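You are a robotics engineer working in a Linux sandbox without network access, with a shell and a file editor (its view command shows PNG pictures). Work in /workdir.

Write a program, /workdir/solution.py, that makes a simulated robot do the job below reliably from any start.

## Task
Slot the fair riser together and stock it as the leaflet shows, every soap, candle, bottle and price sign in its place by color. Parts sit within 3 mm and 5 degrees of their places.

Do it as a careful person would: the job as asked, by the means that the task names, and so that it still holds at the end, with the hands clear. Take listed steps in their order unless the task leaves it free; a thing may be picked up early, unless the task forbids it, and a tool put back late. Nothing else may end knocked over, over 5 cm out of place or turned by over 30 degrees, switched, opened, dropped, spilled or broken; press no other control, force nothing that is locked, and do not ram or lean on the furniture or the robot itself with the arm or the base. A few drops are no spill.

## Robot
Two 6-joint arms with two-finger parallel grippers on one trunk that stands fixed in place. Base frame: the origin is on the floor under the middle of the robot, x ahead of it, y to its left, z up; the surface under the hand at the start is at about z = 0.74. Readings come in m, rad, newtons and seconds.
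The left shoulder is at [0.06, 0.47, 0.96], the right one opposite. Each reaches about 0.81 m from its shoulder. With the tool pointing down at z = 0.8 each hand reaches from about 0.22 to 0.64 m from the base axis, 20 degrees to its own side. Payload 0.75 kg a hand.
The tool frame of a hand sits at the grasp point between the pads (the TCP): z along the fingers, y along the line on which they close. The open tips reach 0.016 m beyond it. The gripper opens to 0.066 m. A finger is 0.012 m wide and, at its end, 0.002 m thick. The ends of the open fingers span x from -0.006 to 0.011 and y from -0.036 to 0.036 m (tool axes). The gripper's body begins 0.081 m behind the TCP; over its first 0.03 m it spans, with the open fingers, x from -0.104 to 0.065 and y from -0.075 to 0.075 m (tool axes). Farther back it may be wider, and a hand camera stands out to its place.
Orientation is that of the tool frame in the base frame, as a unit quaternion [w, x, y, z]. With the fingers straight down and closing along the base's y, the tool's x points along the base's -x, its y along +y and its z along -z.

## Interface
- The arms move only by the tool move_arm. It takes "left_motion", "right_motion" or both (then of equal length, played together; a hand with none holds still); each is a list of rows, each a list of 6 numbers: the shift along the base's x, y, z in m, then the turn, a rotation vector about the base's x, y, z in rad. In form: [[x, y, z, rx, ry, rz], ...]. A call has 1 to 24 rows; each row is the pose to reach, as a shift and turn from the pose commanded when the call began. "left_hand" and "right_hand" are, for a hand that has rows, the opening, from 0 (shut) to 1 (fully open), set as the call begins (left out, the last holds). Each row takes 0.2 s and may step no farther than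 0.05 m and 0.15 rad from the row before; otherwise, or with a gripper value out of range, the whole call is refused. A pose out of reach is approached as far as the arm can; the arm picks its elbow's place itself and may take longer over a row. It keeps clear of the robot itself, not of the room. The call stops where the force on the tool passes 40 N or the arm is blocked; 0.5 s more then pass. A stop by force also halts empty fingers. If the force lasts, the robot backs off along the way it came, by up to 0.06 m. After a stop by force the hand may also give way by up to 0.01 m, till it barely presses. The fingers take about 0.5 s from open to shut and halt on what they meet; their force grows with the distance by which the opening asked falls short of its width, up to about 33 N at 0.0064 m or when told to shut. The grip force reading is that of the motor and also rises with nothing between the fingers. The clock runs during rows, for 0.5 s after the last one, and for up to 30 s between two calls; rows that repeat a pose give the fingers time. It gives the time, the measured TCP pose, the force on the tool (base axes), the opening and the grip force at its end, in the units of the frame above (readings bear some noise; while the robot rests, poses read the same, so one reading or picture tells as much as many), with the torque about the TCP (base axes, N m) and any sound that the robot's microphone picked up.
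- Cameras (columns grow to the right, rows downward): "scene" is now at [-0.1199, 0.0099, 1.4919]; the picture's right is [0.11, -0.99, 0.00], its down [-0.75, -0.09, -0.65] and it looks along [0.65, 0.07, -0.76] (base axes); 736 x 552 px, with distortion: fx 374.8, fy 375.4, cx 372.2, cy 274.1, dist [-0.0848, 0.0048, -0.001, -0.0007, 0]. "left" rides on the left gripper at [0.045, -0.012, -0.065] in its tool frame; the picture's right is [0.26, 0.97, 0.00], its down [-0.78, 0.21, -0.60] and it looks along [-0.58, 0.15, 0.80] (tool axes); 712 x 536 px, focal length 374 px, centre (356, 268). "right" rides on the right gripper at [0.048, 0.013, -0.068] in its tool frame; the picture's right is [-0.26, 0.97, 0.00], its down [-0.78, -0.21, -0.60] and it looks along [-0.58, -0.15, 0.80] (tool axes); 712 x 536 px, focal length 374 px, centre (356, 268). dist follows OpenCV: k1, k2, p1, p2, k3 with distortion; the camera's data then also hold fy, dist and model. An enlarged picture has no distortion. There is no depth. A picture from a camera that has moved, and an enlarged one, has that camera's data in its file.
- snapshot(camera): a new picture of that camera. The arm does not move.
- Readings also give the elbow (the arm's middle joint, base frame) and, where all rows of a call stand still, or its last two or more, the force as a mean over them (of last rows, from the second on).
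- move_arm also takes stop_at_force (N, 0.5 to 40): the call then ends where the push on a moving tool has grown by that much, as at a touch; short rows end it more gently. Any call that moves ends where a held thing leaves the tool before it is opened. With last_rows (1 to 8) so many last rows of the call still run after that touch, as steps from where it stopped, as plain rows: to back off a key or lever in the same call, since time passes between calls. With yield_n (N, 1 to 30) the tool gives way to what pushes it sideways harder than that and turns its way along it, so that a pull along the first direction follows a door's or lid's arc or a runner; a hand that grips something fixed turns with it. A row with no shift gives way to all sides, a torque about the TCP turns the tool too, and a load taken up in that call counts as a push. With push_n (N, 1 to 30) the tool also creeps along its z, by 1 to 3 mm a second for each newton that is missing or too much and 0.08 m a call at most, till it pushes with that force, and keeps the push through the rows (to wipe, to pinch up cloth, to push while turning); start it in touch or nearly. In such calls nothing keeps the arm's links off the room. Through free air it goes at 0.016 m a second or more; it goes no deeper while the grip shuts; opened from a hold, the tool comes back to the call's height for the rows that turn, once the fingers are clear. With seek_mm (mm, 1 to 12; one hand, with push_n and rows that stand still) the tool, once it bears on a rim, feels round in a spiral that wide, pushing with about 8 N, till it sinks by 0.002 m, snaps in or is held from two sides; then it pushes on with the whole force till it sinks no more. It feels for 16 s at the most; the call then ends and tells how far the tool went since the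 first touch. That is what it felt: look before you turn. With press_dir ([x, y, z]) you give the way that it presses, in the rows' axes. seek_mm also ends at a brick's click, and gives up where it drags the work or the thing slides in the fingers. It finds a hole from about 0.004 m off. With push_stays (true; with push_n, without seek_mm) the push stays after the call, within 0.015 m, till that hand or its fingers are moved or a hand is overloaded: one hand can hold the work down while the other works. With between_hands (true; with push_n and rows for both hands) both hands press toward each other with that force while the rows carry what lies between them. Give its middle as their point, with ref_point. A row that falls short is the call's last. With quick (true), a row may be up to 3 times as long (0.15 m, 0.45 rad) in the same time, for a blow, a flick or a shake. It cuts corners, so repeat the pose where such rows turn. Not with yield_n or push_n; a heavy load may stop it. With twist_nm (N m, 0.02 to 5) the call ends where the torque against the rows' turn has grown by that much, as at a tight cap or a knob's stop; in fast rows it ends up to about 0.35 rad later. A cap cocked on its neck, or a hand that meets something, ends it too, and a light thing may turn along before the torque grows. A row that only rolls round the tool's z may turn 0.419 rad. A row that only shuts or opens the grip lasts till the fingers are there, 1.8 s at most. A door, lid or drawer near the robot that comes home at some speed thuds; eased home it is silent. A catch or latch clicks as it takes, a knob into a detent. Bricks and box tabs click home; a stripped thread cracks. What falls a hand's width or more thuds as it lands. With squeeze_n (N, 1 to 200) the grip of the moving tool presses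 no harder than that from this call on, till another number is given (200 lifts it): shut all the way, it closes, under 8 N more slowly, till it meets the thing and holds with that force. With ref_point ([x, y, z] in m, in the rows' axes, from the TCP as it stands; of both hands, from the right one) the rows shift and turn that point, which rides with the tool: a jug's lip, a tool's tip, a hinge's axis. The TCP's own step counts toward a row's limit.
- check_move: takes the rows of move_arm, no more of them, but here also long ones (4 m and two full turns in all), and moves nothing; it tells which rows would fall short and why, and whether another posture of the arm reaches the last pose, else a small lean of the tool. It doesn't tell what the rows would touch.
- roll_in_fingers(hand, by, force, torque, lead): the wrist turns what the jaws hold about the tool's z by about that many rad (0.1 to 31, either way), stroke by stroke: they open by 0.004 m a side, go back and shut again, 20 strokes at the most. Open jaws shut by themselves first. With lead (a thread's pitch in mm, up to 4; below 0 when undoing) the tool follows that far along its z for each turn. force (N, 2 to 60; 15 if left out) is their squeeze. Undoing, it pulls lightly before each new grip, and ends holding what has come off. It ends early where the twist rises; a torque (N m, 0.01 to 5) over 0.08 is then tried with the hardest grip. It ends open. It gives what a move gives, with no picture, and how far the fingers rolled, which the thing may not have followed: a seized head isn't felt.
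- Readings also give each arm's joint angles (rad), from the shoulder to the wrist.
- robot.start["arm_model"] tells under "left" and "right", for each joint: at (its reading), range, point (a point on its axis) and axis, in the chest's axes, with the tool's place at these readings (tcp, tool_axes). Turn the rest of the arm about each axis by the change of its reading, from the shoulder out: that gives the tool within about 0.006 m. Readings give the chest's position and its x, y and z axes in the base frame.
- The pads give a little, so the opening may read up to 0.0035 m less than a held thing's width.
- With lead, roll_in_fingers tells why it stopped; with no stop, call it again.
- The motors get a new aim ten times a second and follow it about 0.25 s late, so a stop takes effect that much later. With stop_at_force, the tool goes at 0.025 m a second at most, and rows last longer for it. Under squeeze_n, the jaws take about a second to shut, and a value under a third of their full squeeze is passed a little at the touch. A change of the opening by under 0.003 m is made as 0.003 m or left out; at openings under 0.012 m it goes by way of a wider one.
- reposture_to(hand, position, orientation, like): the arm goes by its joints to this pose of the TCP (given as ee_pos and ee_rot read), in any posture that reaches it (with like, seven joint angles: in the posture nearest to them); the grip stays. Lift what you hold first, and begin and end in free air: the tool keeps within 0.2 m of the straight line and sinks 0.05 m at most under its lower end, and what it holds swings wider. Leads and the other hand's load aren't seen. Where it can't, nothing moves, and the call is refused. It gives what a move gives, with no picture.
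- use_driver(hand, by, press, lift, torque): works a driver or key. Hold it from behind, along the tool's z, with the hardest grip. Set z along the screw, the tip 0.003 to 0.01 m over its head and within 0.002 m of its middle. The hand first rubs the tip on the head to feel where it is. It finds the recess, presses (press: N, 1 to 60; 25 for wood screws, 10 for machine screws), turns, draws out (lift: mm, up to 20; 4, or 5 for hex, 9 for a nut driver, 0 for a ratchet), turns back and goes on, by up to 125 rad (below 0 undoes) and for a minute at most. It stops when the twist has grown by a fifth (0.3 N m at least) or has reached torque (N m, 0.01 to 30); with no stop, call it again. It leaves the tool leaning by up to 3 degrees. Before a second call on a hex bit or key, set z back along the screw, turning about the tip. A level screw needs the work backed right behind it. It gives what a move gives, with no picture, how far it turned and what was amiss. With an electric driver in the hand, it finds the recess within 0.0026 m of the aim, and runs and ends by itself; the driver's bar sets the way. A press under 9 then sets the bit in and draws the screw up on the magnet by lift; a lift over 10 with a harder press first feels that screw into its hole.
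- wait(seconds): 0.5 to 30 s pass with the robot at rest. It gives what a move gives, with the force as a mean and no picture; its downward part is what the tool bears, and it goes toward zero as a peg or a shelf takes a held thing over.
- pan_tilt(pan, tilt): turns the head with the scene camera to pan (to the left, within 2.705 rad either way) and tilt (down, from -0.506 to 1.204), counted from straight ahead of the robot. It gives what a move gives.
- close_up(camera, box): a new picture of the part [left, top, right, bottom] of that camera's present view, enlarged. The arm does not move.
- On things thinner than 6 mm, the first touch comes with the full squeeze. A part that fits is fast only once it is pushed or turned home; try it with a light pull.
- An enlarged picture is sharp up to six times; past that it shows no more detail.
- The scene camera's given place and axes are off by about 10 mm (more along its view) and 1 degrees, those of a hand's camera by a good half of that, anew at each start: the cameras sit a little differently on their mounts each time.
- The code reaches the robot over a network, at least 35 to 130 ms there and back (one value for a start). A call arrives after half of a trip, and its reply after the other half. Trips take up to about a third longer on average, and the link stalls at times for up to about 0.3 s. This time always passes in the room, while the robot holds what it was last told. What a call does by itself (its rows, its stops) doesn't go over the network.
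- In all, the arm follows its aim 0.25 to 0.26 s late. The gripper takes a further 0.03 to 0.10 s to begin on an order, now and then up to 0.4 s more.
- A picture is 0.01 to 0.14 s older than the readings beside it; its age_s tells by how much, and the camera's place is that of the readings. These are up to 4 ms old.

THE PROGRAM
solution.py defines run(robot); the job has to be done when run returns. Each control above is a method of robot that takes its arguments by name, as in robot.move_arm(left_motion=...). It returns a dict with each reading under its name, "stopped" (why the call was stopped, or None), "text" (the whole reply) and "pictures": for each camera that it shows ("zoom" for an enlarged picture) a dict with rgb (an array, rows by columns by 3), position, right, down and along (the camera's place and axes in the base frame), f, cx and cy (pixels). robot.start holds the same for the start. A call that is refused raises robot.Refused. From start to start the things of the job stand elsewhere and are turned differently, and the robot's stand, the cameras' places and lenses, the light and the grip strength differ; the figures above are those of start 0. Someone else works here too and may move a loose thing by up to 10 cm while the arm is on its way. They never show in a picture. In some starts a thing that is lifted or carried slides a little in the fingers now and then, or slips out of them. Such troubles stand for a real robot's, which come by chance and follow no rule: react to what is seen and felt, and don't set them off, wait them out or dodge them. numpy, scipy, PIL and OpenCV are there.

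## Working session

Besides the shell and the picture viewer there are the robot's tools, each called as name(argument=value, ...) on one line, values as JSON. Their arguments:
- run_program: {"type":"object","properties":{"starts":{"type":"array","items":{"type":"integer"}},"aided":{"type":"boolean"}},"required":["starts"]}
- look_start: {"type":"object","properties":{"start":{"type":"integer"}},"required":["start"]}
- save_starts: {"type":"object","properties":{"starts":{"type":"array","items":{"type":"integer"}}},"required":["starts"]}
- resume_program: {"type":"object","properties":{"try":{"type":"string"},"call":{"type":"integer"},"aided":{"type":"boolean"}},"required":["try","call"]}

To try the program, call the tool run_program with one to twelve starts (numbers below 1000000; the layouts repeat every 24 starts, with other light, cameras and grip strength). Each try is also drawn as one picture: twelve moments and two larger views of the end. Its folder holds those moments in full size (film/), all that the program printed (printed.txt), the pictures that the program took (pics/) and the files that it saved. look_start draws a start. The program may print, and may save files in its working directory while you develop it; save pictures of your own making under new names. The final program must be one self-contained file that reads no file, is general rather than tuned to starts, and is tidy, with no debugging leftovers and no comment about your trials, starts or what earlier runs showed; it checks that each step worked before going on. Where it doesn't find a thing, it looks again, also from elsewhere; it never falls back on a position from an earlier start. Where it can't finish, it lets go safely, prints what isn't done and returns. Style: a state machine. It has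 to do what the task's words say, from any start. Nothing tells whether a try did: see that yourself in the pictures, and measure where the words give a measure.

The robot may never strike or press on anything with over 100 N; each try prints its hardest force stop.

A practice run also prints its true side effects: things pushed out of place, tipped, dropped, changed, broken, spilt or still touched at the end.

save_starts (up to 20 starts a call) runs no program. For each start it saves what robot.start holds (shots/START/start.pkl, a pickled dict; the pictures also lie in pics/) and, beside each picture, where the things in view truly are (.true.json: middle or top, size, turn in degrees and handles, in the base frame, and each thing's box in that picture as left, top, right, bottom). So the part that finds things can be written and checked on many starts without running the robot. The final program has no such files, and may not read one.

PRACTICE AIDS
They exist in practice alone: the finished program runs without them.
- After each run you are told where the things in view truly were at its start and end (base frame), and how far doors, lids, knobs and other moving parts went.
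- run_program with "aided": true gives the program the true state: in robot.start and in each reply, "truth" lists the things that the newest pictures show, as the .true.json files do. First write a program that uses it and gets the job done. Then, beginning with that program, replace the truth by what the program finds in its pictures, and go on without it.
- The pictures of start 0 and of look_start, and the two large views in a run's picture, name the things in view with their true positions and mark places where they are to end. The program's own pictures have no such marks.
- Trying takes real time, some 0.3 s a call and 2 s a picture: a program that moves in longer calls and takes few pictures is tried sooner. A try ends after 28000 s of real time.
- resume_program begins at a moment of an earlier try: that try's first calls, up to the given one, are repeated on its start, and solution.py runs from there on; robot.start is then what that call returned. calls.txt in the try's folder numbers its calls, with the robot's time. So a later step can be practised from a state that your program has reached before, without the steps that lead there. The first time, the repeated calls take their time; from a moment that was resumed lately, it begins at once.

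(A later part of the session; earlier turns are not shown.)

```bash
cd /workdir/dev; cat src/j_job.py
```

```text
# ---------------------------------------------------------------- the job

MOST_SETBACKS, MOST_MISSES, MOST_STROKES = 14, 8, 20
HOVER, HOME = 3 * MM, 3 * MM
SEARCH_SPOTS = [(x, y) for x in (-140, 40, 170) for y in (-420, -210, 0, 210, 420)]


def misfit(thing, goal):
    """How far the thing's feet lie sideways from where the goal would put them."""
    feet = thing.shape.feet
    return abs((apply(thing.pose, feet) - apply(goal, feet))[:, :2]).max()


def round_about(point, reach):
    return point + corners(-1, 1, -1, 1, -0.5, 0.5) * reach


class Job:
    """The state machine: each state does one step, checks it, and returns the next state."""

    def __init__(self, robot):
        self.rig = Rig(robot)
        self.workplace = Workplace(self.rig)
        self.planner = Planner(self.workplace)
        self.due = self.thing = self.arm = self.hold = self.seating = self.goal = None
        self.setbacks, self.misses, self.clearing = Counter(), 0, False

    def run(self, state):
        while state:
            try:
                state = self.enter(state)
            except Setback as setback:
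                print(f"{state.__name__}: {setback}")
                self.setbacks[self.due] += 1
                state = self.recover if self.setbacks[self.due] < MOST_SETBACKS + 4 else self.give_up

    def enter(self, state):
        return state()

    # ---- moves and looks that the states share

    def travel(self, arm, q):
        if abs(q - arm.q).max() > 0.04:
            arm.follow(self.planner.find_path(arm, q))

    def park(self, arm):
        q = solve_joints(arm.side, PARKED[arm.side])
        self.travel(arm, q)
        if arm.adrift:
            arm.jump(q)

    def let_go(self, arm):
        """Opens the fingers a little and draws them back."""
        arm.hold(None)
        arm.set_opening(arm.opening + RELEASE_SPARE + 2 * MM)
        arm.draw_back(STAND_OFF)

    def look_from(self, arm, points, distance):
        """Takes the arm's camera to where it sees the points; None if it can't get there."""
        q = self.planner.choose_viewpoint(arm, points, distance)
        if q is None:
            return None
        self.park(self.rig.other(arm))
        self.travel(arm, q)
        if arm.opening < FULL_OPENING - 3 * MM:
            arm.set_opening(FULL_OPENING)
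        return self.rig.view(arm=arm)

    def look_at_seat(self):
        """Finds how the thing lies to its seat, by both cameras or else by the head's; tells whether it was seen."""
        thing, workplace = self.thing, self.workplace
        points = np.vstack([round_about(point, 0.025) for point in (*thing.box, *apply(workplace.seat_of(thing), thing.shape.box))])
        views = [self.rig.view(points), self.rig.view(arm=self.arm)]
        loose = [thing] + [bearer for bearer in workplace.bearers(thing) if bearer is not workplace.base]
        return bool(workplace.observe(views, loose) or workplace.observe(views[:1], loose, NEAR_TRIES[:2]))

    def find_load(self):
        if not self.look_at_seat():
            raise Setback(f"the {self.thing.name} is not seen in the hand")

    def measure_load(self, shift, tilt):
        """Finds the held thing after a move in which it may have slid and turned by so much."""
        self.thing.doubt = self.arm.grip_doubt(shift, tilt)
        self.expect_jolt()
        self.find_load()

    def measure_feet(self):
        """How far the held thing's feet are beside and above the place where it is to be let go."""
        self.measure_load(1.5, 2)
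        thing, seat = self.thing, self.workplace.seat_of(self.thing)
        heights = (apply(thing.pose, thing.shape.feet) - apply(seat, thing.shape.feet))[:, 2]
        return misfit(thing, seat), heights.max() - thing.drop

    def expect_jolt(self):
        """Widens the doubt about the arm, the base and what holds the thing, which a touch may have shifted."""
        base = self.workplace.base
        self.arm.flaw_doubt += 0.002 * FLAW_DOUBT
        base.doubt = base.doubt + doubt((1.2, 1.2, 0), (0, 0, 0.3))
        for bearer in self.workplace.bearers(self.thing):
            if bearer is not base:
                sway = doubt((0.4, 0.4, 0.1), (0.7 if bearer in self.workplace.sides else 0.1, 0.1, 0.15))
                bearer.doubt = doubt_about(bearer, bearer.pose[:3, 3], bearer.pose[:3, :3], sway)

    # ---- states: finding out what is to be done

    def survey(self):
        for arm in self.rig.arms:
            arm.jump(solve_joints(arm.side, PARKED[arm.side]))
        self.rig.turn_head(0.1, 0.88)
        view = self.workplace.panorama()
        self.workplace.find_bench(view)
        self.workplace.seek(view, self.workplace.things)
        return self.calibrate

    def calibrate(self):
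        """Each hand looks over its half of the table, which shows its arm's flaws and what the head can't see."""
        workplace = self.workplace
        for arm, spots in zip(self.rig.arms, (((-150, 60), (0, 330)), ((0, -190), (30, -400)))):
            for spot in (None, *spots):
                if spot:
                    view = self.look_from(arm, round_about((workplace.bench.pose @ place(*spot, 25))[:3, 3], 0.05), 0.27)
                else:
                    view = self.rig.view(arm=arm)
                if view and workplace.observe([view]):
                    workplace.seek(view, [thing for thing in workplace.things if thing.mark < SURE_MARK])
                    if workplace.base.pose is not None:
                        workplace.read_lettering(view)
        workplace.base.seated = workplace.is_home(workplace.base)
        return self.review

    def review(self):
        """With the hands clear, checks that everything is where it was left."""
        for arm in self.rig.arms:
            self.park(arm)
        view = self.workplace.panorama()
        self.workplace.observe([view])
        self.workplace.seek(view, self.workplace.things)
        for sign in self.workplace.signs:
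            if sign.seated:
                self.workplace.read_price(view, sign)
        return self.choose

    def choose(self):
        waiting = [thing for thing in self.workplace.things if not thing.seated]
        if not waiting:
            return None
        thing = self.due = self.thing = min(waiting, key=lambda t: (t.step, self.setbacks[t] // 2))
        if self.setbacks[thing] >= MOST_SETBACKS:
            return self.report
        unsure = thing.mark < SURE_MARK or self.setbacks[thing] or self.workplace.is_home(thing, 20 * MM, 20 * DEG)
        return self.locate if unsure else self.plan

    def locate(self):
        """Looks for the thing with a hand's camera: where it was last seen, then all over the table."""
        thing, workplace = self.thing, self.workplace
        spots = [(workplace.bench.pose @ place(*spot, 20))[:3, 3] for spot in SEARCH_SPOTS]
        last_pose = thing.last_pose if thing.pose is None else thing.pose
        if last_pose is not None:
            last_place = apply(last_pose, thing.shape.centre)
            spots = [last_place] + sorted(spots, key=lambda spot: np.linalg.norm(spot - last_place))
        thing.mark = min(thing.mark, FAIR_MARK)
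        for spot in spots:
            arms = sorted(self.rig.arms, key=lambda arm: np.linalg.norm(spot - SHOULDER[arm.side]))
            view = next(filter(None, (self.look_from(arm, round_about(spot, 0.04), 0.2 + thing.shape.radius / 2) for arm in arms)), None)
            if view:
                workplace.observe([view])
                workplace.seek(view, [thing], enough=1)
                if thing.mark > (FAIR_MARK + SURE_MARK) / 2 and workplace.observe([view], [thing], NEAR_TRIES):
                    break
        if thing.mark < FAIR_MARK:
            raise Setback(f"the {thing.name} is not found")
        thing.seated = workplace.is_home(thing)
        return self.review if thing.seated else self.plan

    # ---- states: taking the thing

    def plan(self):
        """Chooses an arm and a hold for the thing that is due; if it is hemmed in, for clearing it or a neighbour."""
        thing, planner, workplace = self.due, self.planner, self.workplace
        hindrances, pick = workplace.hindrances(thing), None
        if not hindrances and thing is workplace.base:
            pick = planner.choose_towing()
        elif not hindrances:
            self.seating = planner.seating_holds(thing)
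            pick = planner.choose_pick(thing, self.seating) or planner.choose_pick(thing, self.seating)
        self.clearing = not pick
        if self.clearing:
            self.setbacks[thing] += 1
            for thing in hindrances or [thing, *workplace.neighbours([thing], 30 * MM)]:
                movable = thing.shape.stands_alone and not workplace.hindrances(thing)
                if pick := movable and planner.choose_clearing(thing, workplace.room_for(self.due, 15 * MM)):
                    break
            else:
                raise Setback(f"no way to take the {self.due.name}")
        self.thing, (_, self.arm, self.hold) = thing, pick
        self.park(self.rig.other(self.arm))
        return self.approach

    def approach(self):
        """Brings the hand before the thing and then close to it, and checks at both places where the thing is."""
        arm, thing, hold = self.arm, self.thing, self.hold.tools[0]
        self.travel(arm, arm.joints_for(backed(thing.pose @ hold, STAND_OFF)))
        arm.set_opening(self.hold.openings(RELEASE_SPARE if thing is self.workplace.base else PICK_SPARE)[0])
        if self.lies_as_expected():
            arm.glide(backed(thing.pose @ hold, STAND_OFF - 8 * MM), rest=0)
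            arm.glide(backed(thing.pose @ hold, 24 * MM))
            if self.lies_as_expected():
                return self.grasp
            arm.draw_back(STAND_OFF / 2)
        if thing.pose is None:
            raise Setback(f"the {thing.name} is not where it was")
        return self.approach if self.rig.other(arm).load else self.plan

    def lies_as_expected(self):
        """Looks at the thing from the hand; if the fit is in doubt, searches the picture for it."""
        thing, workplace = self.thing, self.workplace
        view, expected = self.rig.view(arm=self.arm), thing.pose
        if self.rig.other(self.arm).load:
            if not workplace.observe([view], [thing]):
                raise Setback(f"the {thing.name} is not seen in the other hand")
        else:
            thing.doubt = thing.doubt + doubt((1.5, 1.5, 0.3), (0.2, 0.2, 1))
            if workplace.observe([view], [thing]) < GOOD_FIT:
                thing.mark = min(thing.mark, FAIR_MARK)
                workplace.seek(view, [thing], enough=1)
                if thing.pose is None or not workplace.observe([view], [thing], NEAR_TRIES[:2]):
                    thing.lose()
                    return False
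                thing.pose = turned_like(thing.shape, expected, thing.pose)
        return (np.array(apart(thing.shape, expected, thing.pose)) < (8 * MM, 10 * DEG)).all()

    def grasp(self):
        arm, thing, giver = self.arm, self.thing, self.rig.other(self.arm)
        arm.glide(thing.pose @ self.hold.tools[0], step=10 * MM)
        arm.set_opening(0)
        if not -4 * MM < arm.opening - self.hold.widths[0] < 2.5 * MM:
            raise Setback(f"the fingers have missed the {thing.name}")
        self.misses = 0
        if thing is self.workplace.base:
            return self.tow
        grip = inverse(arm.pose) @ thing.pose
        pinch = apply(grip @ self.hold.tools[0], PINCH_POINT)
        squaring = pose(pinch * (1, 0, 1), align((grip @ self.hold.tools[0])[:3, 1], LEFT)) @ pose(-pinch)
        thing.pose, arm.width = arm.pose @ squaring @ grip, arm.opening
        arm.hold(thing)
        thing.doubt = arm.grip_doubt(2, 2.5)
        if giver.load:
            self.let_go(giver)
            self.park(giver)
        else:
            arm.retreat(UP * lift_of(thing))
        return self.put_away if self.clearing else self.route

    def tow(self):
        """Leads the base a stroke along its way and looks where it has got to; lets go where the hold no longer serves."""
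        arm, base, hold = self.arm, self.thing, self.hold.tools[0]
        way, *grip = self.planner.choose_towing((arm, self.hold)) or [[]]
        self.misses += 1
        if len(way) < 2 or grip != [arm, self.hold] or self.misses > MOST_STROKES:
            arm.glide(base.pose @ hold, learning=0)
            self.let_go(arm)
            self.setbacks[base] += 0.5
            base.seated = self.workplace.is_home(base)
            return self.review
        goal = way[:4][-1]
        stroke = difference(base.pose @ hold, goal @ hold)
        lead = np.r_[4 * MM * unit(stroke[:3]), 0, 0, stroke[5].clip(-7 * DEG, 7 * DEG)]
        arm.glide(twist(lead, (goal @ hold)[:3, 3]) @ goal @ hold, step=8 * MM, learning=0)
        base.pose = shifted(goal, (arm.pose - goal @ hold)[:3, 3] * (1, 1, 0))
        base.doubt = doubt_about(base, arm.pose[:3, 3], np.eye(3), doubt((2, 2, 0.3), (0.1, 0.1, 2)))
        if not self.workplace.observe([self.rig.view(round_about(base.centre, 0.2))], [base]):
            raise Setback("the base is not where it was led")
        return self.tow

    def route(self):
        """Takes the thing to its seat if this hold suits that, else to where it can be taken anew."""
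        arm, thing = self.arm, self.thing
        held = Holds([inverse(arm.grip)], [arm.width], [0])
        costs = self.planner.seat_costs(arm, thing, held)[:, 0] + lever_cost(thing.shape, held.tools[0])
        best = (costs.min(), None, None)
        for least, _, transfer in self.planner.transfers(thing) * 3:
            if best[0] > least + 3:
                best = min(best, transfer(thing, arm, held, self.seating) or best, key=lambda option: option[0])
        if not np.isfinite(best[0]):
            raise Setback(f"no way to pass the {thing.name} on")
        _, self.hold, self.goal = best
        if self.goal is not None:
            return self.hand_over if self.hold else self.set_down
        thing.pose = thing.pose @ inverse(thing.shape.symmetries[costs.argmin()])
        arm.hold(thing)
        return self.bring

    def hand_over(self):
        self.travel(self.arm, self.arm.joints_for(self.goal @ inverse(self.arm.grip)))
        self.arm = self.rig.other(self.arm)
        return self.approach

    def set_down(self):
        arm, thing, tool = self.arm, self.thing, self.goal @ inverse(self.arm.grip)
        self.travel(arm, arm.joints_for(shifted(tool, UP * 0.03)))
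        arm.glide(shifted(tool, UP * 0.01))
        arm.nudge(UP * (tool[2, 3] - arm.pose[2, 3] - 2 * MM))
        self.let_go(arm)
        thing.pose, thing.doubt = self.goal, doubt((2.5, 2.5, 0.5), (0.4, 0.4, 3))
        return self.review if self.clearing else self.plan

    # ---- states: seating the thing

    def bring(self):
        arm, thing = self.arm, self.thing
        entry = shifted(self.workplace.seat_of(thing), self.planner.entry_of(thing))
        self.travel(arm, arm.joints_for(entry @ inverse(arm.grip)))
        self.measure_load(2.5, 3)
        return self.align

    def align(self):
        """Holds the thing just over its seat till the cameras show it in line."""
        arm, thing, workplace = self.arm, self.thing, self.workplace
        for bearer in workplace.bearers(thing):
            bearer.seated = bearer is workplace.base or workplace.is_home(bearer, 4 * MM, 2.5 * DEG)
        if not workplace.is_ready_for(thing):
            return self.put_away
        rise = UP * (thing.depth + HOVER) + RANDOM.normal(0, min(self.misses // 2, 3) * 0.3 * MM, 3) * (1, 1, 0)
        for look in range(3):
            goal = shifted(workplace.seat_of(thing), rise)
            for attempt in range(7):
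                if look and misfit(thing, goal) < (0.45 + 0.05 * attempt) * MM:
                    break
                first = not look and not attempt
                arm.settle(shifted(goal, UP * 4 * MM * first) @ inverse(arm.grip), 0.8 if first else 0.35)
                if not look and attempt:
                    break
            if look and not attempt:
                break
            if look < 2:
                thing.doubt = thing.doubt + arm.grip_doubt(0.5, 0.5) / 10
                self.find_load()
        return self.insert

    def insert(self):
        """Lowers the thing into its seat, and goes on for as long as it sinks."""
        arm, thing, workplace = self.arm, self.thing, self.workplace
        floor, top = workplace.seat_of(thing)[2, 3] + thing.drop, thing.pose[2, 3]
        heights, step = np.linspace(top, floor - 2 * MM, int((top - floor + 2 * MM) / 0.014) + 2, retstep=True)
        for height in heights[1:]:
            arm.nudge(UP * step)
            if thing.pose[2, 3] > height + 5 * MM:
                break
        aside, above = self.measure_feet()
        if aside > HOME:
            return self.withdraw
        if above < HOME:
            return self.release
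        if above < thing.depth - thing.drop - 4 * MM:
            return self.insert if thing.pose[2, 3] < top - 4 * MM else self.withdraw
        return self.feel if self.misses and workplace.bearers(thing) is not workplace.sides else self.withdraw

    def feel(self):
        """The thing stands on the rim of its seat: feels round for the opening."""
        self.arm.feel_round()
        return self.release if max(self.measure_feet()) < HOME else self.withdraw

    def withdraw(self):
        arm, thing = self.arm, self.thing
        arm.retreat(UP * (self.workplace.seat_of(thing)[2, 3] + thing.depth + 12 * MM - thing.pose[2, 3]))
        self.misses += 1
        if self.misses >= MOST_MISSES:
            raise Setback(f"the {thing.name} does not go in")
        self.measure_load(1, 1.5)
        return self.align

    def release(self):
        thing, workplace = self.thing, self.workplace
        self.let_go(self.arm)
        thing.pose, thing.doubt = workplace.seat_of(thing), SEATED_DOUBT
        self.expect_jolt()
        thing.seated = self.look_at_seat() and workplace.is_home(thing)
        if not thing.seated:
            raise Setback(f"the {thing.name} has not stayed in its place")
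        return self.review

    # ---- states: when something has gone wrong

    def recover(self):
        """Sorts out what the hands hold, takes them clear, and starts the step afresh."""
        for arm in self.rig.arms:
            if arm.has_lost_load():
                arm.load.lose()
                arm.hold(None)
            arm.width = arm.opening
        holder = next((arm for arm in self.rig.arms if arm.load), None)
        for arm in self.rig.arms:
            cramped = arm.gaps(arm.q[None], arm.opening, self.workplace.obstacles(arm, but=arm.load), arm.load)[0] < 8 * MM
            if arm is not holder:
                if cramped or arm.load or arm.opening < SHUT:
                    self.let_go(arm)
                if holder:
                    self.park(arm)
        if not holder:
            return self.review if self.due else self.survey
        self.arm, self.misses = holder, 0
        if holder.gaps(holder.q[None], holder.opening, self.workplace.obstacles(holder, but=holder.load), holder.load)[0] < 8 * MM:
            holder.retreat(UP * (self.thing.depth + 15 * MM))
        if holder.adrift:
            holder.jump(holder.q)
        return self.inspect

    def inspect(self):
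        """Finds anew how the thing sits in the fingers, where it may have slid or swung."""
        arm, thing, count = self.arm, self.thing, self.setbacks[self.due]
        if count >= MOST_SETBACKS or count % 4 == 0 and thing.shape.stands_alone:
            return self.put_away
        views = [self.rig.view(round_about(arm.pose[:3, 3], 0.05 + 1.5 * thing.shape.radius)), self.rig.view(arm=arm)]
        pinch = apply(arm.pose, PINCH_POINT)
        guesses = [twist(np.r_[-UP * drop * MM, arm.pose[:3, 1] * angle * DEG], pinch) @ thing.pose
                   for angle in (0, -15, 15, -30, 30, -45, 45, -65, 65, -90, 90) for drop in (0, 14)]
        thing.doubt = arm.grip_doubt(2.5, 3)
        if not self.workplace.observe(views, [thing], guesses=guesses):
            self.travel(arm, self.planner.choose_display(arm))
            raise Setback(f"the {thing.name} is not seen in the hand")
        return self.put_away if self.clearing else self.route

    def put_away(self):
        """Puts the held thing on the table, to take it afresh or to leave it."""
        arm, thing = self.arm, self.thing
        reserved = self.workplace.room_for(self.due, 15 * MM) if self.clearing else []
        poses, costs = self.planner.places_to_leave(thing, arm, Holds([inverse(arm.grip)], [arm.width], [0]), reserved)
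        if not len(poses):
            raise Setback(f"no room to put the {thing.name} down")
        self.goal, self.clearing = poses[costs.argmin()], True
        return self.set_down

    def give_up(self):
        """Lowers whatever is still held till it touches something, and lets it go there."""
        for arm in self.rig.arms:
            with suppress(Setback):
                if arm.load:
                    arm.touch_down()
                    self.let_go(arm)
        return self.report

    def report(self):
        print("Not done:", ", ".join(thing.name for thing in self.workplace.things if not thing.seated))


def run(robot):
    job = Job(robot)
    job.run(job.survey)
```

```bash
cd /workdir/dev; cat src/i_planning.py
```

```text
# ---------------------------------------------------------------- planning

STAND_OFF = 60 * MM
PICK_SPARE, RELEASE_SPARE = 14 * MM, 6 * MM
JOINT_LEVERS = np.array([0.5, 0.5, 0.35, 0.15, 0.2, 0.12])
AXLE, REGRIP_COST = 140 * MM, 8
RANDOM = np.random.default_rng(0)


def backed(tools, distance):
    """Tool poses drawn back along the fingers."""
    return tools @ pose(-UP * distance)


def poses_from(positions, rotations):
    result = np.tile(np.eye(4), (len(positions), 1, 1))
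    result[:, :3, 3], result[:, :3, :3] = positions, rotations
    return result


def crowding(gaps, least, scale):
    """A cost that grows as gaps get narrow and is infinite under the least."""
    return np.where(gaps > least, 3 * np.exp((least - gaps).clip(max=0) / scale), np.inf)


def cheapest(options):
    """The option whose first item, its cost, is least; None if there is none at a finite cost."""
    return min((option for option in options if np.isfinite(option[0])), key=lambda option: option[0], default=None)


def lever_cost(shape, tool):
    """A cost for the thing's weight turning it between the pads."""
    lever = np.linalg.norm(np.cross(apply(tool, PINCH_POINT) - shape.centre, tool[:3, 1]))
    return lever / 0.1 + (lever / 0.07) ** 3


class Holds:
    """Ways to hold a thing: tool poses in its frame, the widths between the fingers, and costs."""

    def __init__(self, tools, widths, costs):
        self.tools, self.widths, self.costs = np.array(tools), np.array(widths), np.array(costs)

    def __len__(self):
        return len(self.costs)

    def __iter__(self):
        return (self[[i]] for i in range(len(self)))

    def __getitem__(self, index):
        return Holds(self.tools[index], self.widths[index], self.costs[index])

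    def plus(self, costs):
        return Holds(self.tools, self.widths, self.costs + costs)

    def all_round(self, shape):
        """The same holds for each of the shape's symmetries."""
        count = len(shape.symmetries)
        return Holds((shape.symmetries[:, None] @ self.tools).reshape(-1, 4, 4),
                     np.tile(self.widths, count), np.tile(self.costs, count))

    def best(self, count, shuffle=0.0):
        order = np.argsort(self.costs + shuffle * RANDOM.random(len(self)))
        return self[order[:min(count, np.isfinite(self.costs).sum())]]

    def openings(self, spare):
        return np.minimum(self.widths + spare, FULL_OPENING)


@cache
def holds_of(shape, side):
    """All holds in which the hand itself keeps clear of the shape."""
    rows = []
    for (point, axis, width, cost), sign, angle in itertools.product(shape.pinches, (-1, 1), range(0, 360, 15)):
        tool = frame(point, turn(axis * angle * DEG) @ np.roll(axis, 1), sign * axis) @ pose(-PINCH_POINT)
        rows.append((tool, width, cost + lever_cost(shape, tool)))
    holds, alone = Holds(*zip(*rows)), [Body("thing", shape, np.eye(4))]
    gaps = [[clearance(*hand_points(side, backed(holds.tools, back), holds.openings(PICK_SPARE) + wider), alone)
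             for back in np.linspace(0, STAND_OFF, 4)] for wider in (0, 10 * MM)]
    pads = np.array([apply(tool, [PINCH_POINT, PINCH_POINT + 5 * MM * UP]) for tool in holds.tools])
    astray = np.where(clearance(pads, 0, alone) < 1.1 * MM, 0, np.inf)
    return holds.plus(2.7 * crowding(np.min(gaps, 1).max(0), 2 * MM, 2 * MM) + astray).best(len(holds))


def flattened(p):
    """A pose's x and y in millimetres and its yaw in degrees."""
    return np.array([p[0, 3] / MM, p[1, 3] / MM, np.arctan2(p[1, 0], p[0, 0]) / DEG])


def trailer_moves(hitch):
    """The small moves, in its own frame, that the base makes when it is led by a point."""
    line = unit(hitch * (1, 1, 0))
    return [move for sign in (-1, 1) for move in (pose(sign * 12 * MM * line), twist(np.r_[0, 0, 0, sign * 5 * DEG * UP], -AXLE * line))]


@cache
def wall_holds(shape):
    """The holds that reach into the shape's hollows; they serve to move it, not to seat it."""
    return [Holds([frame(point, -UP, sign * axis) @ pose(-PINCH_POINT)], [width], [1 + abs(point[0]) / 0.04])
            for point, axis, width in shape.walls for sign in (-1, 1)]


class Planner:
    """Chooses holds, meeting places for the two hands, viewpoints and paths."""

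    def __init__(self, workplace):
        self.workplace, self.rig = workplace, workplace.rig

    def fixtures(self, thing):
        return self.workplace.known(but=thing) + [self.workplace.bench, self.workplace.room]

    def stroke_costs(self, arm, tools, openings, shifts, bodies):
        """The costs of working at tool poses: coming and going along the fingers, and making the shifts."""
        costs = np.zeros(len(tools))
        for back, shift in [(b, 0 * UP) for b in np.linspace(0, STAND_OFF, 4)] + [(0, s) for s in shifts]:
            live = np.nonzero(np.isfinite(costs))[0]
            q = arm.joints_for(pose(shift) @ backed(tools[live], back))
            cost = strain(q)
            within = np.isfinite(cost)
            cost[within] += crowding(arm.gaps(q[within], openings[live][within], bodies, enough=0.012), MM, 2.5 * MM)
            costs[live] = np.maximum(costs[live], cost)
        return costs

    def pick_costs(self, arm, thing, holds):
        return self.stroke_costs(arm, thing.pose @ holds.tools, holds.openings(PICK_SPARE),
                                 [UP * lift_of(thing) * share for share in (0.5, 1)], self.fixtures(thing))

    def seat_costs(self, arm, thing, holds):
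        """The cost of seating the thing from each hold, for each of its symmetries."""
        every = holds.all_round(thing.shape)
        costs = self.stroke_costs(arm, pose(UP * thing.drop) @ self.workplace.seat_of(thing) @ every.tools, every.openings(RELEASE_SPARE),
                                  [UP * (thing.depth + 5 * MM - thing.drop), self.entry_of(thing) - UP * thing.drop], self.fixtures(thing))
        return costs.reshape(-1, len(holds))

    def entry_of(self, thing):
        """The shift from the thing's seat to where it is first brought."""
        return UP * (thing.depth + 25 * MM) - self.workplace.base.pose[:3, 0] * 12 * MM

    def seating_holds(self, thing):
        """For each arm, all holds with the cost of seating the thing from them."""
        holds = {arm: holds_of(thing.shape, arm.side) for arm in self.rig.arms}
        return {arm: each.plus(self.seat_costs(arm, thing, each).min(0)).all_round(thing.shape) for arm, each in holds.items()}

    def pick_holds(self, arm, thing):
        holds = holds_of(thing.shape, arm.side).all_round(thing.shape)
        return holds.plus(self.pick_costs(arm, thing, holds))

    def choose_pick(self, thing, seating):
        """The cost, arm and hold to pick the thing up with, so that it needs the least passing on."""
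        picks, options = {}, []
        for arm in self.rig.arms:
            picks[arm] = self.pick_holds(arm, thing)
            direct = picks[arm].plus(seating[arm].costs).best(1)
            options += [(direct.costs[0], arm, direct)] if direct else []
        for least, tries, transfer in self.transfers(thing):
            if any(option[0] < least for option in options):
                break
            for arm in picks:
                onward = ((hold, transfer(thing, arm, hold, seating)) for hold in picks[arm].best(tries, shuffle=2))
                options += [(hold.costs[0] + found[0], arm, hold)
                            for hold, found in itertools.islice((pair for pair in onward if pair[1]), 2)]
        return cheapest(options)

    def choose_clearing(self, thing, reserved):
        """The cost, arm and hold to pick the thing up with and put it out of the reserved room."""
        options = []
        for arm in self.rig.arms:
            walls = [hold.plus(self.pick_costs(arm, thing, hold)) for hold in wall_holds(thing.shape)]
            options += [(hold.costs[0] + self.places_to_leave(thing, arm, hold, reserved)[1].min(initial=np.inf), arm, hold)
                        for hold in [*self.pick_holds(arm, thing).best(6, shuffle=2), *walls] if np.isfinite(hold.costs[0])]
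        return cheapest(options)

    def choose_towing(self, present=()):
        """The first leg of a way for the base to the middle of the tray: the base's poses, an arm and a hold.

        Pinched at a wall, the base follows like a trailer: it can be drawn or pushed in line, or swung
        about an axle beyond its middle. Changing the hold, from the present one if any, costs extra.
        """
        base, home = self.workplace.base, self.workplace.bench.pose @ place(-5, 5)
        bodies, probes = self.fixtures(base), base.shape.probes
        rim = probes[(probes[:, 2] > 13 * MM) & (abs(probes[:, :2]) > (0.125, 0.15)).any(1)] - 3 * MM * UP
        grips = list(itertools.product(self.rig.arms, wall_holds(base.shape)))
        tools = np.array([hold.tools[0] for _, hold in grips])
        moves = np.array([trailer_moves(apply(tool, PINCH_POINT)) for tool in tools])
        x, y, yaw = flattened(inverse(home) @ base.pose)
        poses = np.tile(home @ place(x, y, 0, yaw), (len(grips), 1, 1))
        least = min(10 * MM, clearance(apply(poses[0], rim)[None], 0, bodies + [DECK])[0] - MM)
        queue = [(0, REGRIP_COST * ((arm, hold) != present), i, ((poses[i], i),)) for i, (arm, hold) in enumerate(grips)]
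        visited, order = set(), itertools.count(len(grips))
        for _ in range(400):
            batch = [heapq.heappop(queue) for _ in range(min(len(queue), 100))]
            if not batch:
                return None
            poses, held = (np.array(column) for column in zip(*(way[-1] for *_, way in batch)))
            gaps = clearance(rim @ poses[:, :3, :3].swapaxes(1, 2) + poses[:, None, :3, 3], 0, bodies + [DECK])
            extra = np.where(gaps > least, 0.0, np.inf)
            for arm in self.rig.arms:
                mine = np.isfinite(extra) & [grips[i][0] is arm for i in held]
                extra[mine] = self.stroke_costs(arm, poses[mine] @ tools[held[mine]], np.full(mine.sum(), 25 * MM), [], bodies)
            for (_, cost, _, way), more in sorted(zip(batch, extra), key=lambda pair: pair[0][1]):
                here, i = way[-1]
                if more > 3.5:
                    continue
                if (abs(flattened(inverse(home) @ here)) < (12, 12, 2.7)).all():
                    first = way[0][1]
                    return [each for each, _ in itertools.takewhile(lambda step: step[1] == first, way)], *grips[first]
                onward = [(here @ move, i, 1) for move in moves[i]]
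                onward += [(here, j, REGRIP_COST) for j in range(len(grips)) if len(way) > 1 and way[-2][1] == i]
                for there, j, price in onward:
                    x, y, yaw = flattened(inverse(home) @ there)
                    cell = (x // 9, y // 9, yaw // 4, j)
                    if cell not in visited and abs(x) < 150:
                        visited.add(cell)
                        total = cost + price + more / 4
                        heapq.heappush(queue, (total + np.hypot(x, y) / 10 + abs(yaw) / 2, total, next(order), (*way, (there, j))))
        return None

    def transfers(self, thing):
        """The ways to change the hold on a thing, best first: their least cost, and how many holds to try."""
        ways = [(6, 24, self.choose_handover), (12, 8, partial(self.choose_handover, handovers=2))]
        return [(6, 6, self.choose_set_down)] * thing.shape.stands_alone + ways

    def free_places(self, thing, arm, held, rest, reserved=()):
        """Poses on free and level ground, turned about the vertical from the rest, and the costs of setting the thing there."""
        shape, bench, bodies = thing.shape, self.workplace.bench, self.fixtures(thing)
        centres = apply(bench.pose, RANDOM.uniform((-0.19, -0.42, 0), (0.12, 0.42, 0), (12000, 3)))
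        square = RANDOM.integers(0, 4, len(centres)) * np.pi / 2
        turns = bench.pose[:3, :3] @ about(2, square + RANDOM.uniform(-1, 1, len(centres)) ** 3 * np.pi / 4) @ rest
        shelves = [other.pose for other in self.workplace.known(but=thing)
                   if shape.bears_things and reserved and other.shape.bears_things and not other.seated and other.pose[2, 2] > 0.999]
        poses = np.concatenate([np.reshape(shelves, (-1, 4, 4)), poses_from(centres - turns @ shape.centre, turns)])
        boxes = shape.box @ poses[:, :3, :3].swapaxes(1, 2) + poses[:, None, :3, 3]
        levels = Ground(bench, self.workplace.known(but=thing)).height(boxes + 0.25 * (boxes.mean(1, keepdims=True) - boxes))
        poses[:, 2, 3] += levels[:, 0] - boxes[..., 2].min(1)
        usable = (np.ptp(levels, axis=1) < MM) & ((abs(levels[:, 0] - TRAY_TOP) < MM) | (np.arange(len(poses)) < len(shelves)))
        usable &= np.linalg.norm((poses - thing.pose)[:, :2, 3], axis=1) >= (0.03 if reserved else 0)
        usable &= strain(arm.joints_for(poses @ held.tools)) < 2
        poses, levels = poses[usable][:1200], levels[usable][:1200, :1]
        points = shape.probes @ poses[:, :3, :3].swapaxes(1, 2) + poses[:, None, :3, 3]
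        points[..., 2] = points[..., 2].clip(levels + 19 * MM)
        room = clearance(points, 0, [body for body in [*bodies, *reserved] if body is not bench], 0.05)
        free = np.nonzero((room > 15 * MM) & (clearance(points, 0, [bench]) > 15 * MM))[0][:150]
        poses, costs = poses[free], (0.05 - room[free]) / 0.03 + (levels[free, 0] - TRAY_TOP) / 0.008
        tools = pose(UP * 3 * MM) @ poses @ held.tools
        costs += self.stroke_costs(arm, tools, held.openings(PICK_SPARE).repeat(len(poses)), [UP * 0.03], bodies)
        costs += 10 * shape.radius * joint_distances(arm.joints_for(tools), arm.joints_for(thing.pose @ held.tools))[:, 0]
        return poses[np.isfinite(costs)], costs[np.isfinite(costs)]

    def places_to_leave(self, thing, arm, held, reserved):
        """Free places for the thing on the side that is now lowest, or failing that on another."""
        for rest in sorted(RESTS[np.nonzero(thing.shape.rests)], key=lambda rest: -rest[2] @ thing.pose[2, :3]):
            poses, costs = self.free_places(thing, arm, held, rest, reserved)
            if len(poses) or arm.load is not thing:
                break
        return poses, costs

    def choose_set_down(self, thing, arm, held, seating):
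        """The cost, no hold, and a free place at which to set the thing down so that a hand can seat it."""
        upright = thing.shape.symmetries[np.argmax(thing.shape.symmetries[:, 2, 2] * held.tools[0, 2, 2] < 0)]
        poses, costs = self.free_places(thing, arm, held, upright[:3, :3])
        poses, costs, bodies = poses[costs < 5], costs[costs < 5], self.fixtures(thing)
        onward = np.full(len(poses), np.inf)
        for taker, takes in seating.items():
            takes = takes.best(60, shuffle=1.5)
            tools = poses[:, None] @ takes.tools
            rough = strain(taker.joints_for(tools)) + takes.costs + costs[:, None] + RANDOM.random(tools.shape[:2])
            which, take = np.unravel_index(np.argsort(rough, None)[:500], rough.shape)
            picking = self.stroke_costs(taker, tools[which, take], takes.openings(PICK_SPARE)[take], [UP * 0.03], bodies)
            np.minimum.at(onward, which, picking + takes.costs[take])
        costs += onward
        return (3 + costs.min(), None, poses[costs.argmin()]) if np.isfinite(costs).any() else None

    def choose_handover(self, thing, giver, held, seating, handovers=1):
        """The cost, the other hand's hold and the thing's pose for the first of so many handovers."""
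        taker = self.rig.other(giver)
        takes = seating[taker] if handovers == 1 else holds_of(thing.shape, taker.side).all_round(thing.shape)
        takes = takes.best(300, shuffle=3)
        hand = hand_bodies(giver.side, held.tools[0], held.openings(RELEASE_SPARE)[0])
        for back, away in [(b, 0) for b in np.linspace(0, STAND_OFF, 4)] + [(0, 0.02), (0, 0.04)]:
            tools = pose(held.tools[0, :3, 2] * away) @ backed(takes.tools, back)
            gaps = clearance(*hand_points(taker.side, tools, takes.openings(PICK_SPARE)), hand, 0.04)
            takes = takes.plus(crowding(gaps, 5 * MM, 8 * MM) / 3).best(300)
        takes = takes.plus(1 + takes.tools[:, :3, 2] @ held.tools[0, :3, 2])
        for take in [*takes.best(3, shuffle=handovers - 0.7), *takes.best(2, shuffle=5)]:
            rest = self.choose_handover(thing, taker, take, seating, handovers - 1) if handovers > 1 else (0,)
            meeting = rest and self.choose_meeting(thing, giver, held, take)
            if meeting:
                return 2 + take.costs[0] + rest[0] + meeting[0], take, meeting[1]
        return None

    def choose_meeting(self, thing, giver, held, take):
        """A pose of the thing, low over the table, at which both arms can hold it: cost and pose."""
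        taker, shape = self.rig.other(giver), thing.shape
        front = self.workplace.bench.pose[0, 3] - 0.15
        centres = RANDOM.uniform((front, -0.12, 0.86), (front + 0.12, 0.12, 1.12), (2500, 3))
        turns = Rotation.random(len(centres), random_state=RANDOM)
        for round_ in range(3):
            poses = poses_from(centres - turns.apply(shape.centre), turns.as_matrix())
            q = [arm.joints_for(poses @ backed(hold.tools, back))
                 for arm, hold in ((giver, held), (taker, take)) for back in (0, STAND_OFF)]
            costs = sum(map(strain, q)) / 2 + 4 * (centres[:, 2] - 0.86)
            costs += 0.15 * abs(q[0] - giver.q).sum(1) * (giver.load is not None)
            for hold in (held, take):
                tools = poses @ hold.tools
                costs += 15 * abs((np.cross(centres - tools[:, :3, 3], UP) * tools[:, :3, 1]).sum(1))
            order = np.argsort(costs)[:min(40, np.isfinite(costs).sum())]
            if not len(order):
                return None
            if round_ < 2:
                parents = np.repeat(order[:20], 25)
                turns = Rotation.from_rotvec(RANDOM.normal(0, 0.2, (len(parents), 3))) * turns[parents]
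                centres = centres[parents] + RANDOM.normal(0, 0.02, (len(parents), 3)) * (0.3, 1, 1)
        bodies = self.fixtures(thing)
        gaps = [arm.gaps(joints[order], FULL_OPENING, bodies) for arm, joints in zip((giver, giver, taker, taker), q)]
        gaps.append(clearance(shape.probes @ poses[order, :3, :3].swapaxes(1, 2) + poses[order, None, :3, 3], 0, bodies, 0.03))
        for i in order[np.min(gaps, 0) > 0.025][:5]:
            carried = [Body(thing.name, shape, poses[i])]
            if all(arm.gaps(mine[[i]], 0, other.bodies(theirs[i])[3:], enough=0.04)[0] > 0.03
                   and clearance(apply(poses[i], shape.probes)[None], 0, arm.bodies(mine[i])[3:])[0] > 0.015
                   for arm, mine, other, theirs in ((giver, q[0], taker, q[2]), (taker, q[2], giver, q[0]))):
                return costs[i], poses[i]
        return None

    def choose_viewpoint(self, arm, points, distance, cost_of=lambda directions: 0):
        """A posture from which the arm's camera sees the points well."""
        bodies, target = self.workplace.obstacles(arm), points.mean(0)
        turns = Rotation.random(5000, random_state=RANDOM).as_matrix()
        turns = turns[turns[:, 2, 2] < 0]
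        directions = turns @ unit([0, -0.25, 1])
        eyes = target - directions * distance * RANDOM.uniform(0.9, 1.4, (len(turns), 1))
        q = arm.joints_for(poses_from(eyes, turns) @ inverse(arm.mount))
        costs = strain(q) + cost_of(directions) + np.linalg.norm(eyes - target, axis=1) / distance
        costs += np.linalg.norm((q - arm.q) * JOINT_LEVERS, axis=1)
        order = np.argsort(costs)[:min(150, np.isfinite(costs).sum())]
        order = order[arm.gaps(q[order], FULL_OPENING, bodies, enough=0.05) > 0.04][:30]
        if not len(order):
            return None
        unseen = [hidden(eyes[i], points, bodies).mean() + hidden(self.rig.head[:3, 3], points, arm.bodies(q[i])).mean() / 2
                  for i in order]
        return q[order[np.argmin(costs[order] + 6 * np.array(unseen))]]

    def choose_display(self, arm):
        """A posture near the present one in which the head sees the load, well clear of everything."""
        thing, bodies = arm.load, self.workplace.obstacles(arm, but=arm.load)
        turns = Rotation.from_rotvec(RANDOM.normal(0, 0.3, (300, 3))).as_matrix() @ arm.pose[:3, :3]
        q = arm.joints_for(poses_from(arm.pose[:3, 3] + RANDOM.uniform((-0.1, -0.1, 0), 0.08, (300, 3)), turns))
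        q = q[np.isfinite(strain(q))]
        costs = strain(q) - 100 * arm.gaps(q, arm.opening, bodies, thing, 0.05)
        unseen = [hidden(self.rig.head[:3, 3], apply(arm.tool_at(each) @ arm.grip, thing.shape.probes), arm.bodies(each)).mean()
                  for each in q]
        return q[np.argmin(costs + 4 * np.array(unseen))] if len(q) else arm.q

    def roadmap_nodes(self, arm, ends, count):
        """Postures from which a path may be made: above and behind both ends, and scattered in between."""
        tools = arm.tool_at(ends)
        ladders = [pose([-back, 0, up]) @ tools for up in (0.02, 0.05, 0.1, 0.2) for back in (0, 0.04, 0.1)]
        ladders += [pose(UP * up) @ backed(tools, back) for up in (0, 0.04) for back in (0.03, 0.07)]
        shares = (RANDOM.uniform(-0.1, 1.1, (count, 1)) + RANDOM.normal(0, 0.2, (count, 6))).clip(0, 1)
        shifts = RANDOM.uniform((-0.15, -0.08, 0), (0.05, 0.08, 0.3), (count, 3)) * RANDOM.random((count, 1)) ** 0.5
        scattered = poses_from(shifts, np.eye(3)) @ arm.tool_at(ends[0] + shares * (ends[1] - ends[0]))
        nodes = arm.joints_for(np.concatenate(ladders + [scattered]))
        nodes[-count // 2:] += RANDOM.normal(0, 0.04, (-(-count // 2), 6)) / JOINT_LEVERS
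        return nodes[np.isfinite(strain(nodes))]

    def find_path(self, arm, goal):
        """Postures that lead the arm and its load to the goal, as clear of everything as may be."""
        bodies, ends = self.workplace.obstacles(arm, but=arm.load), np.array([arm.q, goal])
        end_gaps = arm.gaps(ends, arm.opening, bodies, arm.load)

        def free(q):
            wanted = (end_gaps - 2 * MM + widening * joint_distances(q, ends)).min(1).clip(max=margin)
            return arm.gaps(q, arm.opening, bodies, arm.load) > wanted

        def joined(a, b):
            return free(np.linspace(a, b, int(joint_distances(a[None], b[None])[0, 0] / 0.012) + 3)[1:-1]).all()

        for margin, widening, count in ((0.025, 0.2, 250), (0.02, 0.08, 600), (0.01, 0.04, 900), (0.004, 0, 1500)):
            if joined(*ends):
                return ends[1:]
            nodes = self.roadmap_nodes(arm, ends, count)
            route = lazy_route(np.vstack([ends, nodes[free(nodes)]]), joined)
            if route is not None:
                path, i = [], 0
                while i < len(route) - 1:
                    i = next(j for j in range(len(route) - 1, i, -1) if j == i + 1 or joined(route[i], route[j]))
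                    path += [route[i]] * 2
                return np.array(path[:-1])
        raise Setback(f"no free path for the {arm.side} arm")


def joint_distances(a, b):
    return cdist(a * JOINT_LEVERS, b * JOINT_LEVERS)


def lazy_route(nodes, joined):
    """The shortest route from the first node to the second, testing only the links that it would use."""
    lengths = joint_distances(nodes, nodes)
    rank = lengths.argsort(1).argsort(1)
    near = rank <= np.where(np.arange(len(nodes)) < 2, 30, 10)[:, None]
    lengths, checked = (lengths + 0.01) * (near | near.T), set()
    for _ in range(150):
        before = shortest_path(lengths, "D", indices=1, return_predecessors=True)[1]
        if before[0] < 0:
            return None
        route = [0]
        while route[-1] != 1:
            route.append(before[route[-1]])
        for i, j in zip(route, route[1:]):
            if (i, j) not in checked and not joined(nodes[i], nodes[j]):
                lengths[i, j] = lengths[j, i] = 0
            checked.add((i, j))
        if lengths[route[:-1], route[1:]].all():
            return nodes[route]
    return None


def lift_of(thing):
    return (45 if thing.slots or thing.seated else 30) * MM
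```

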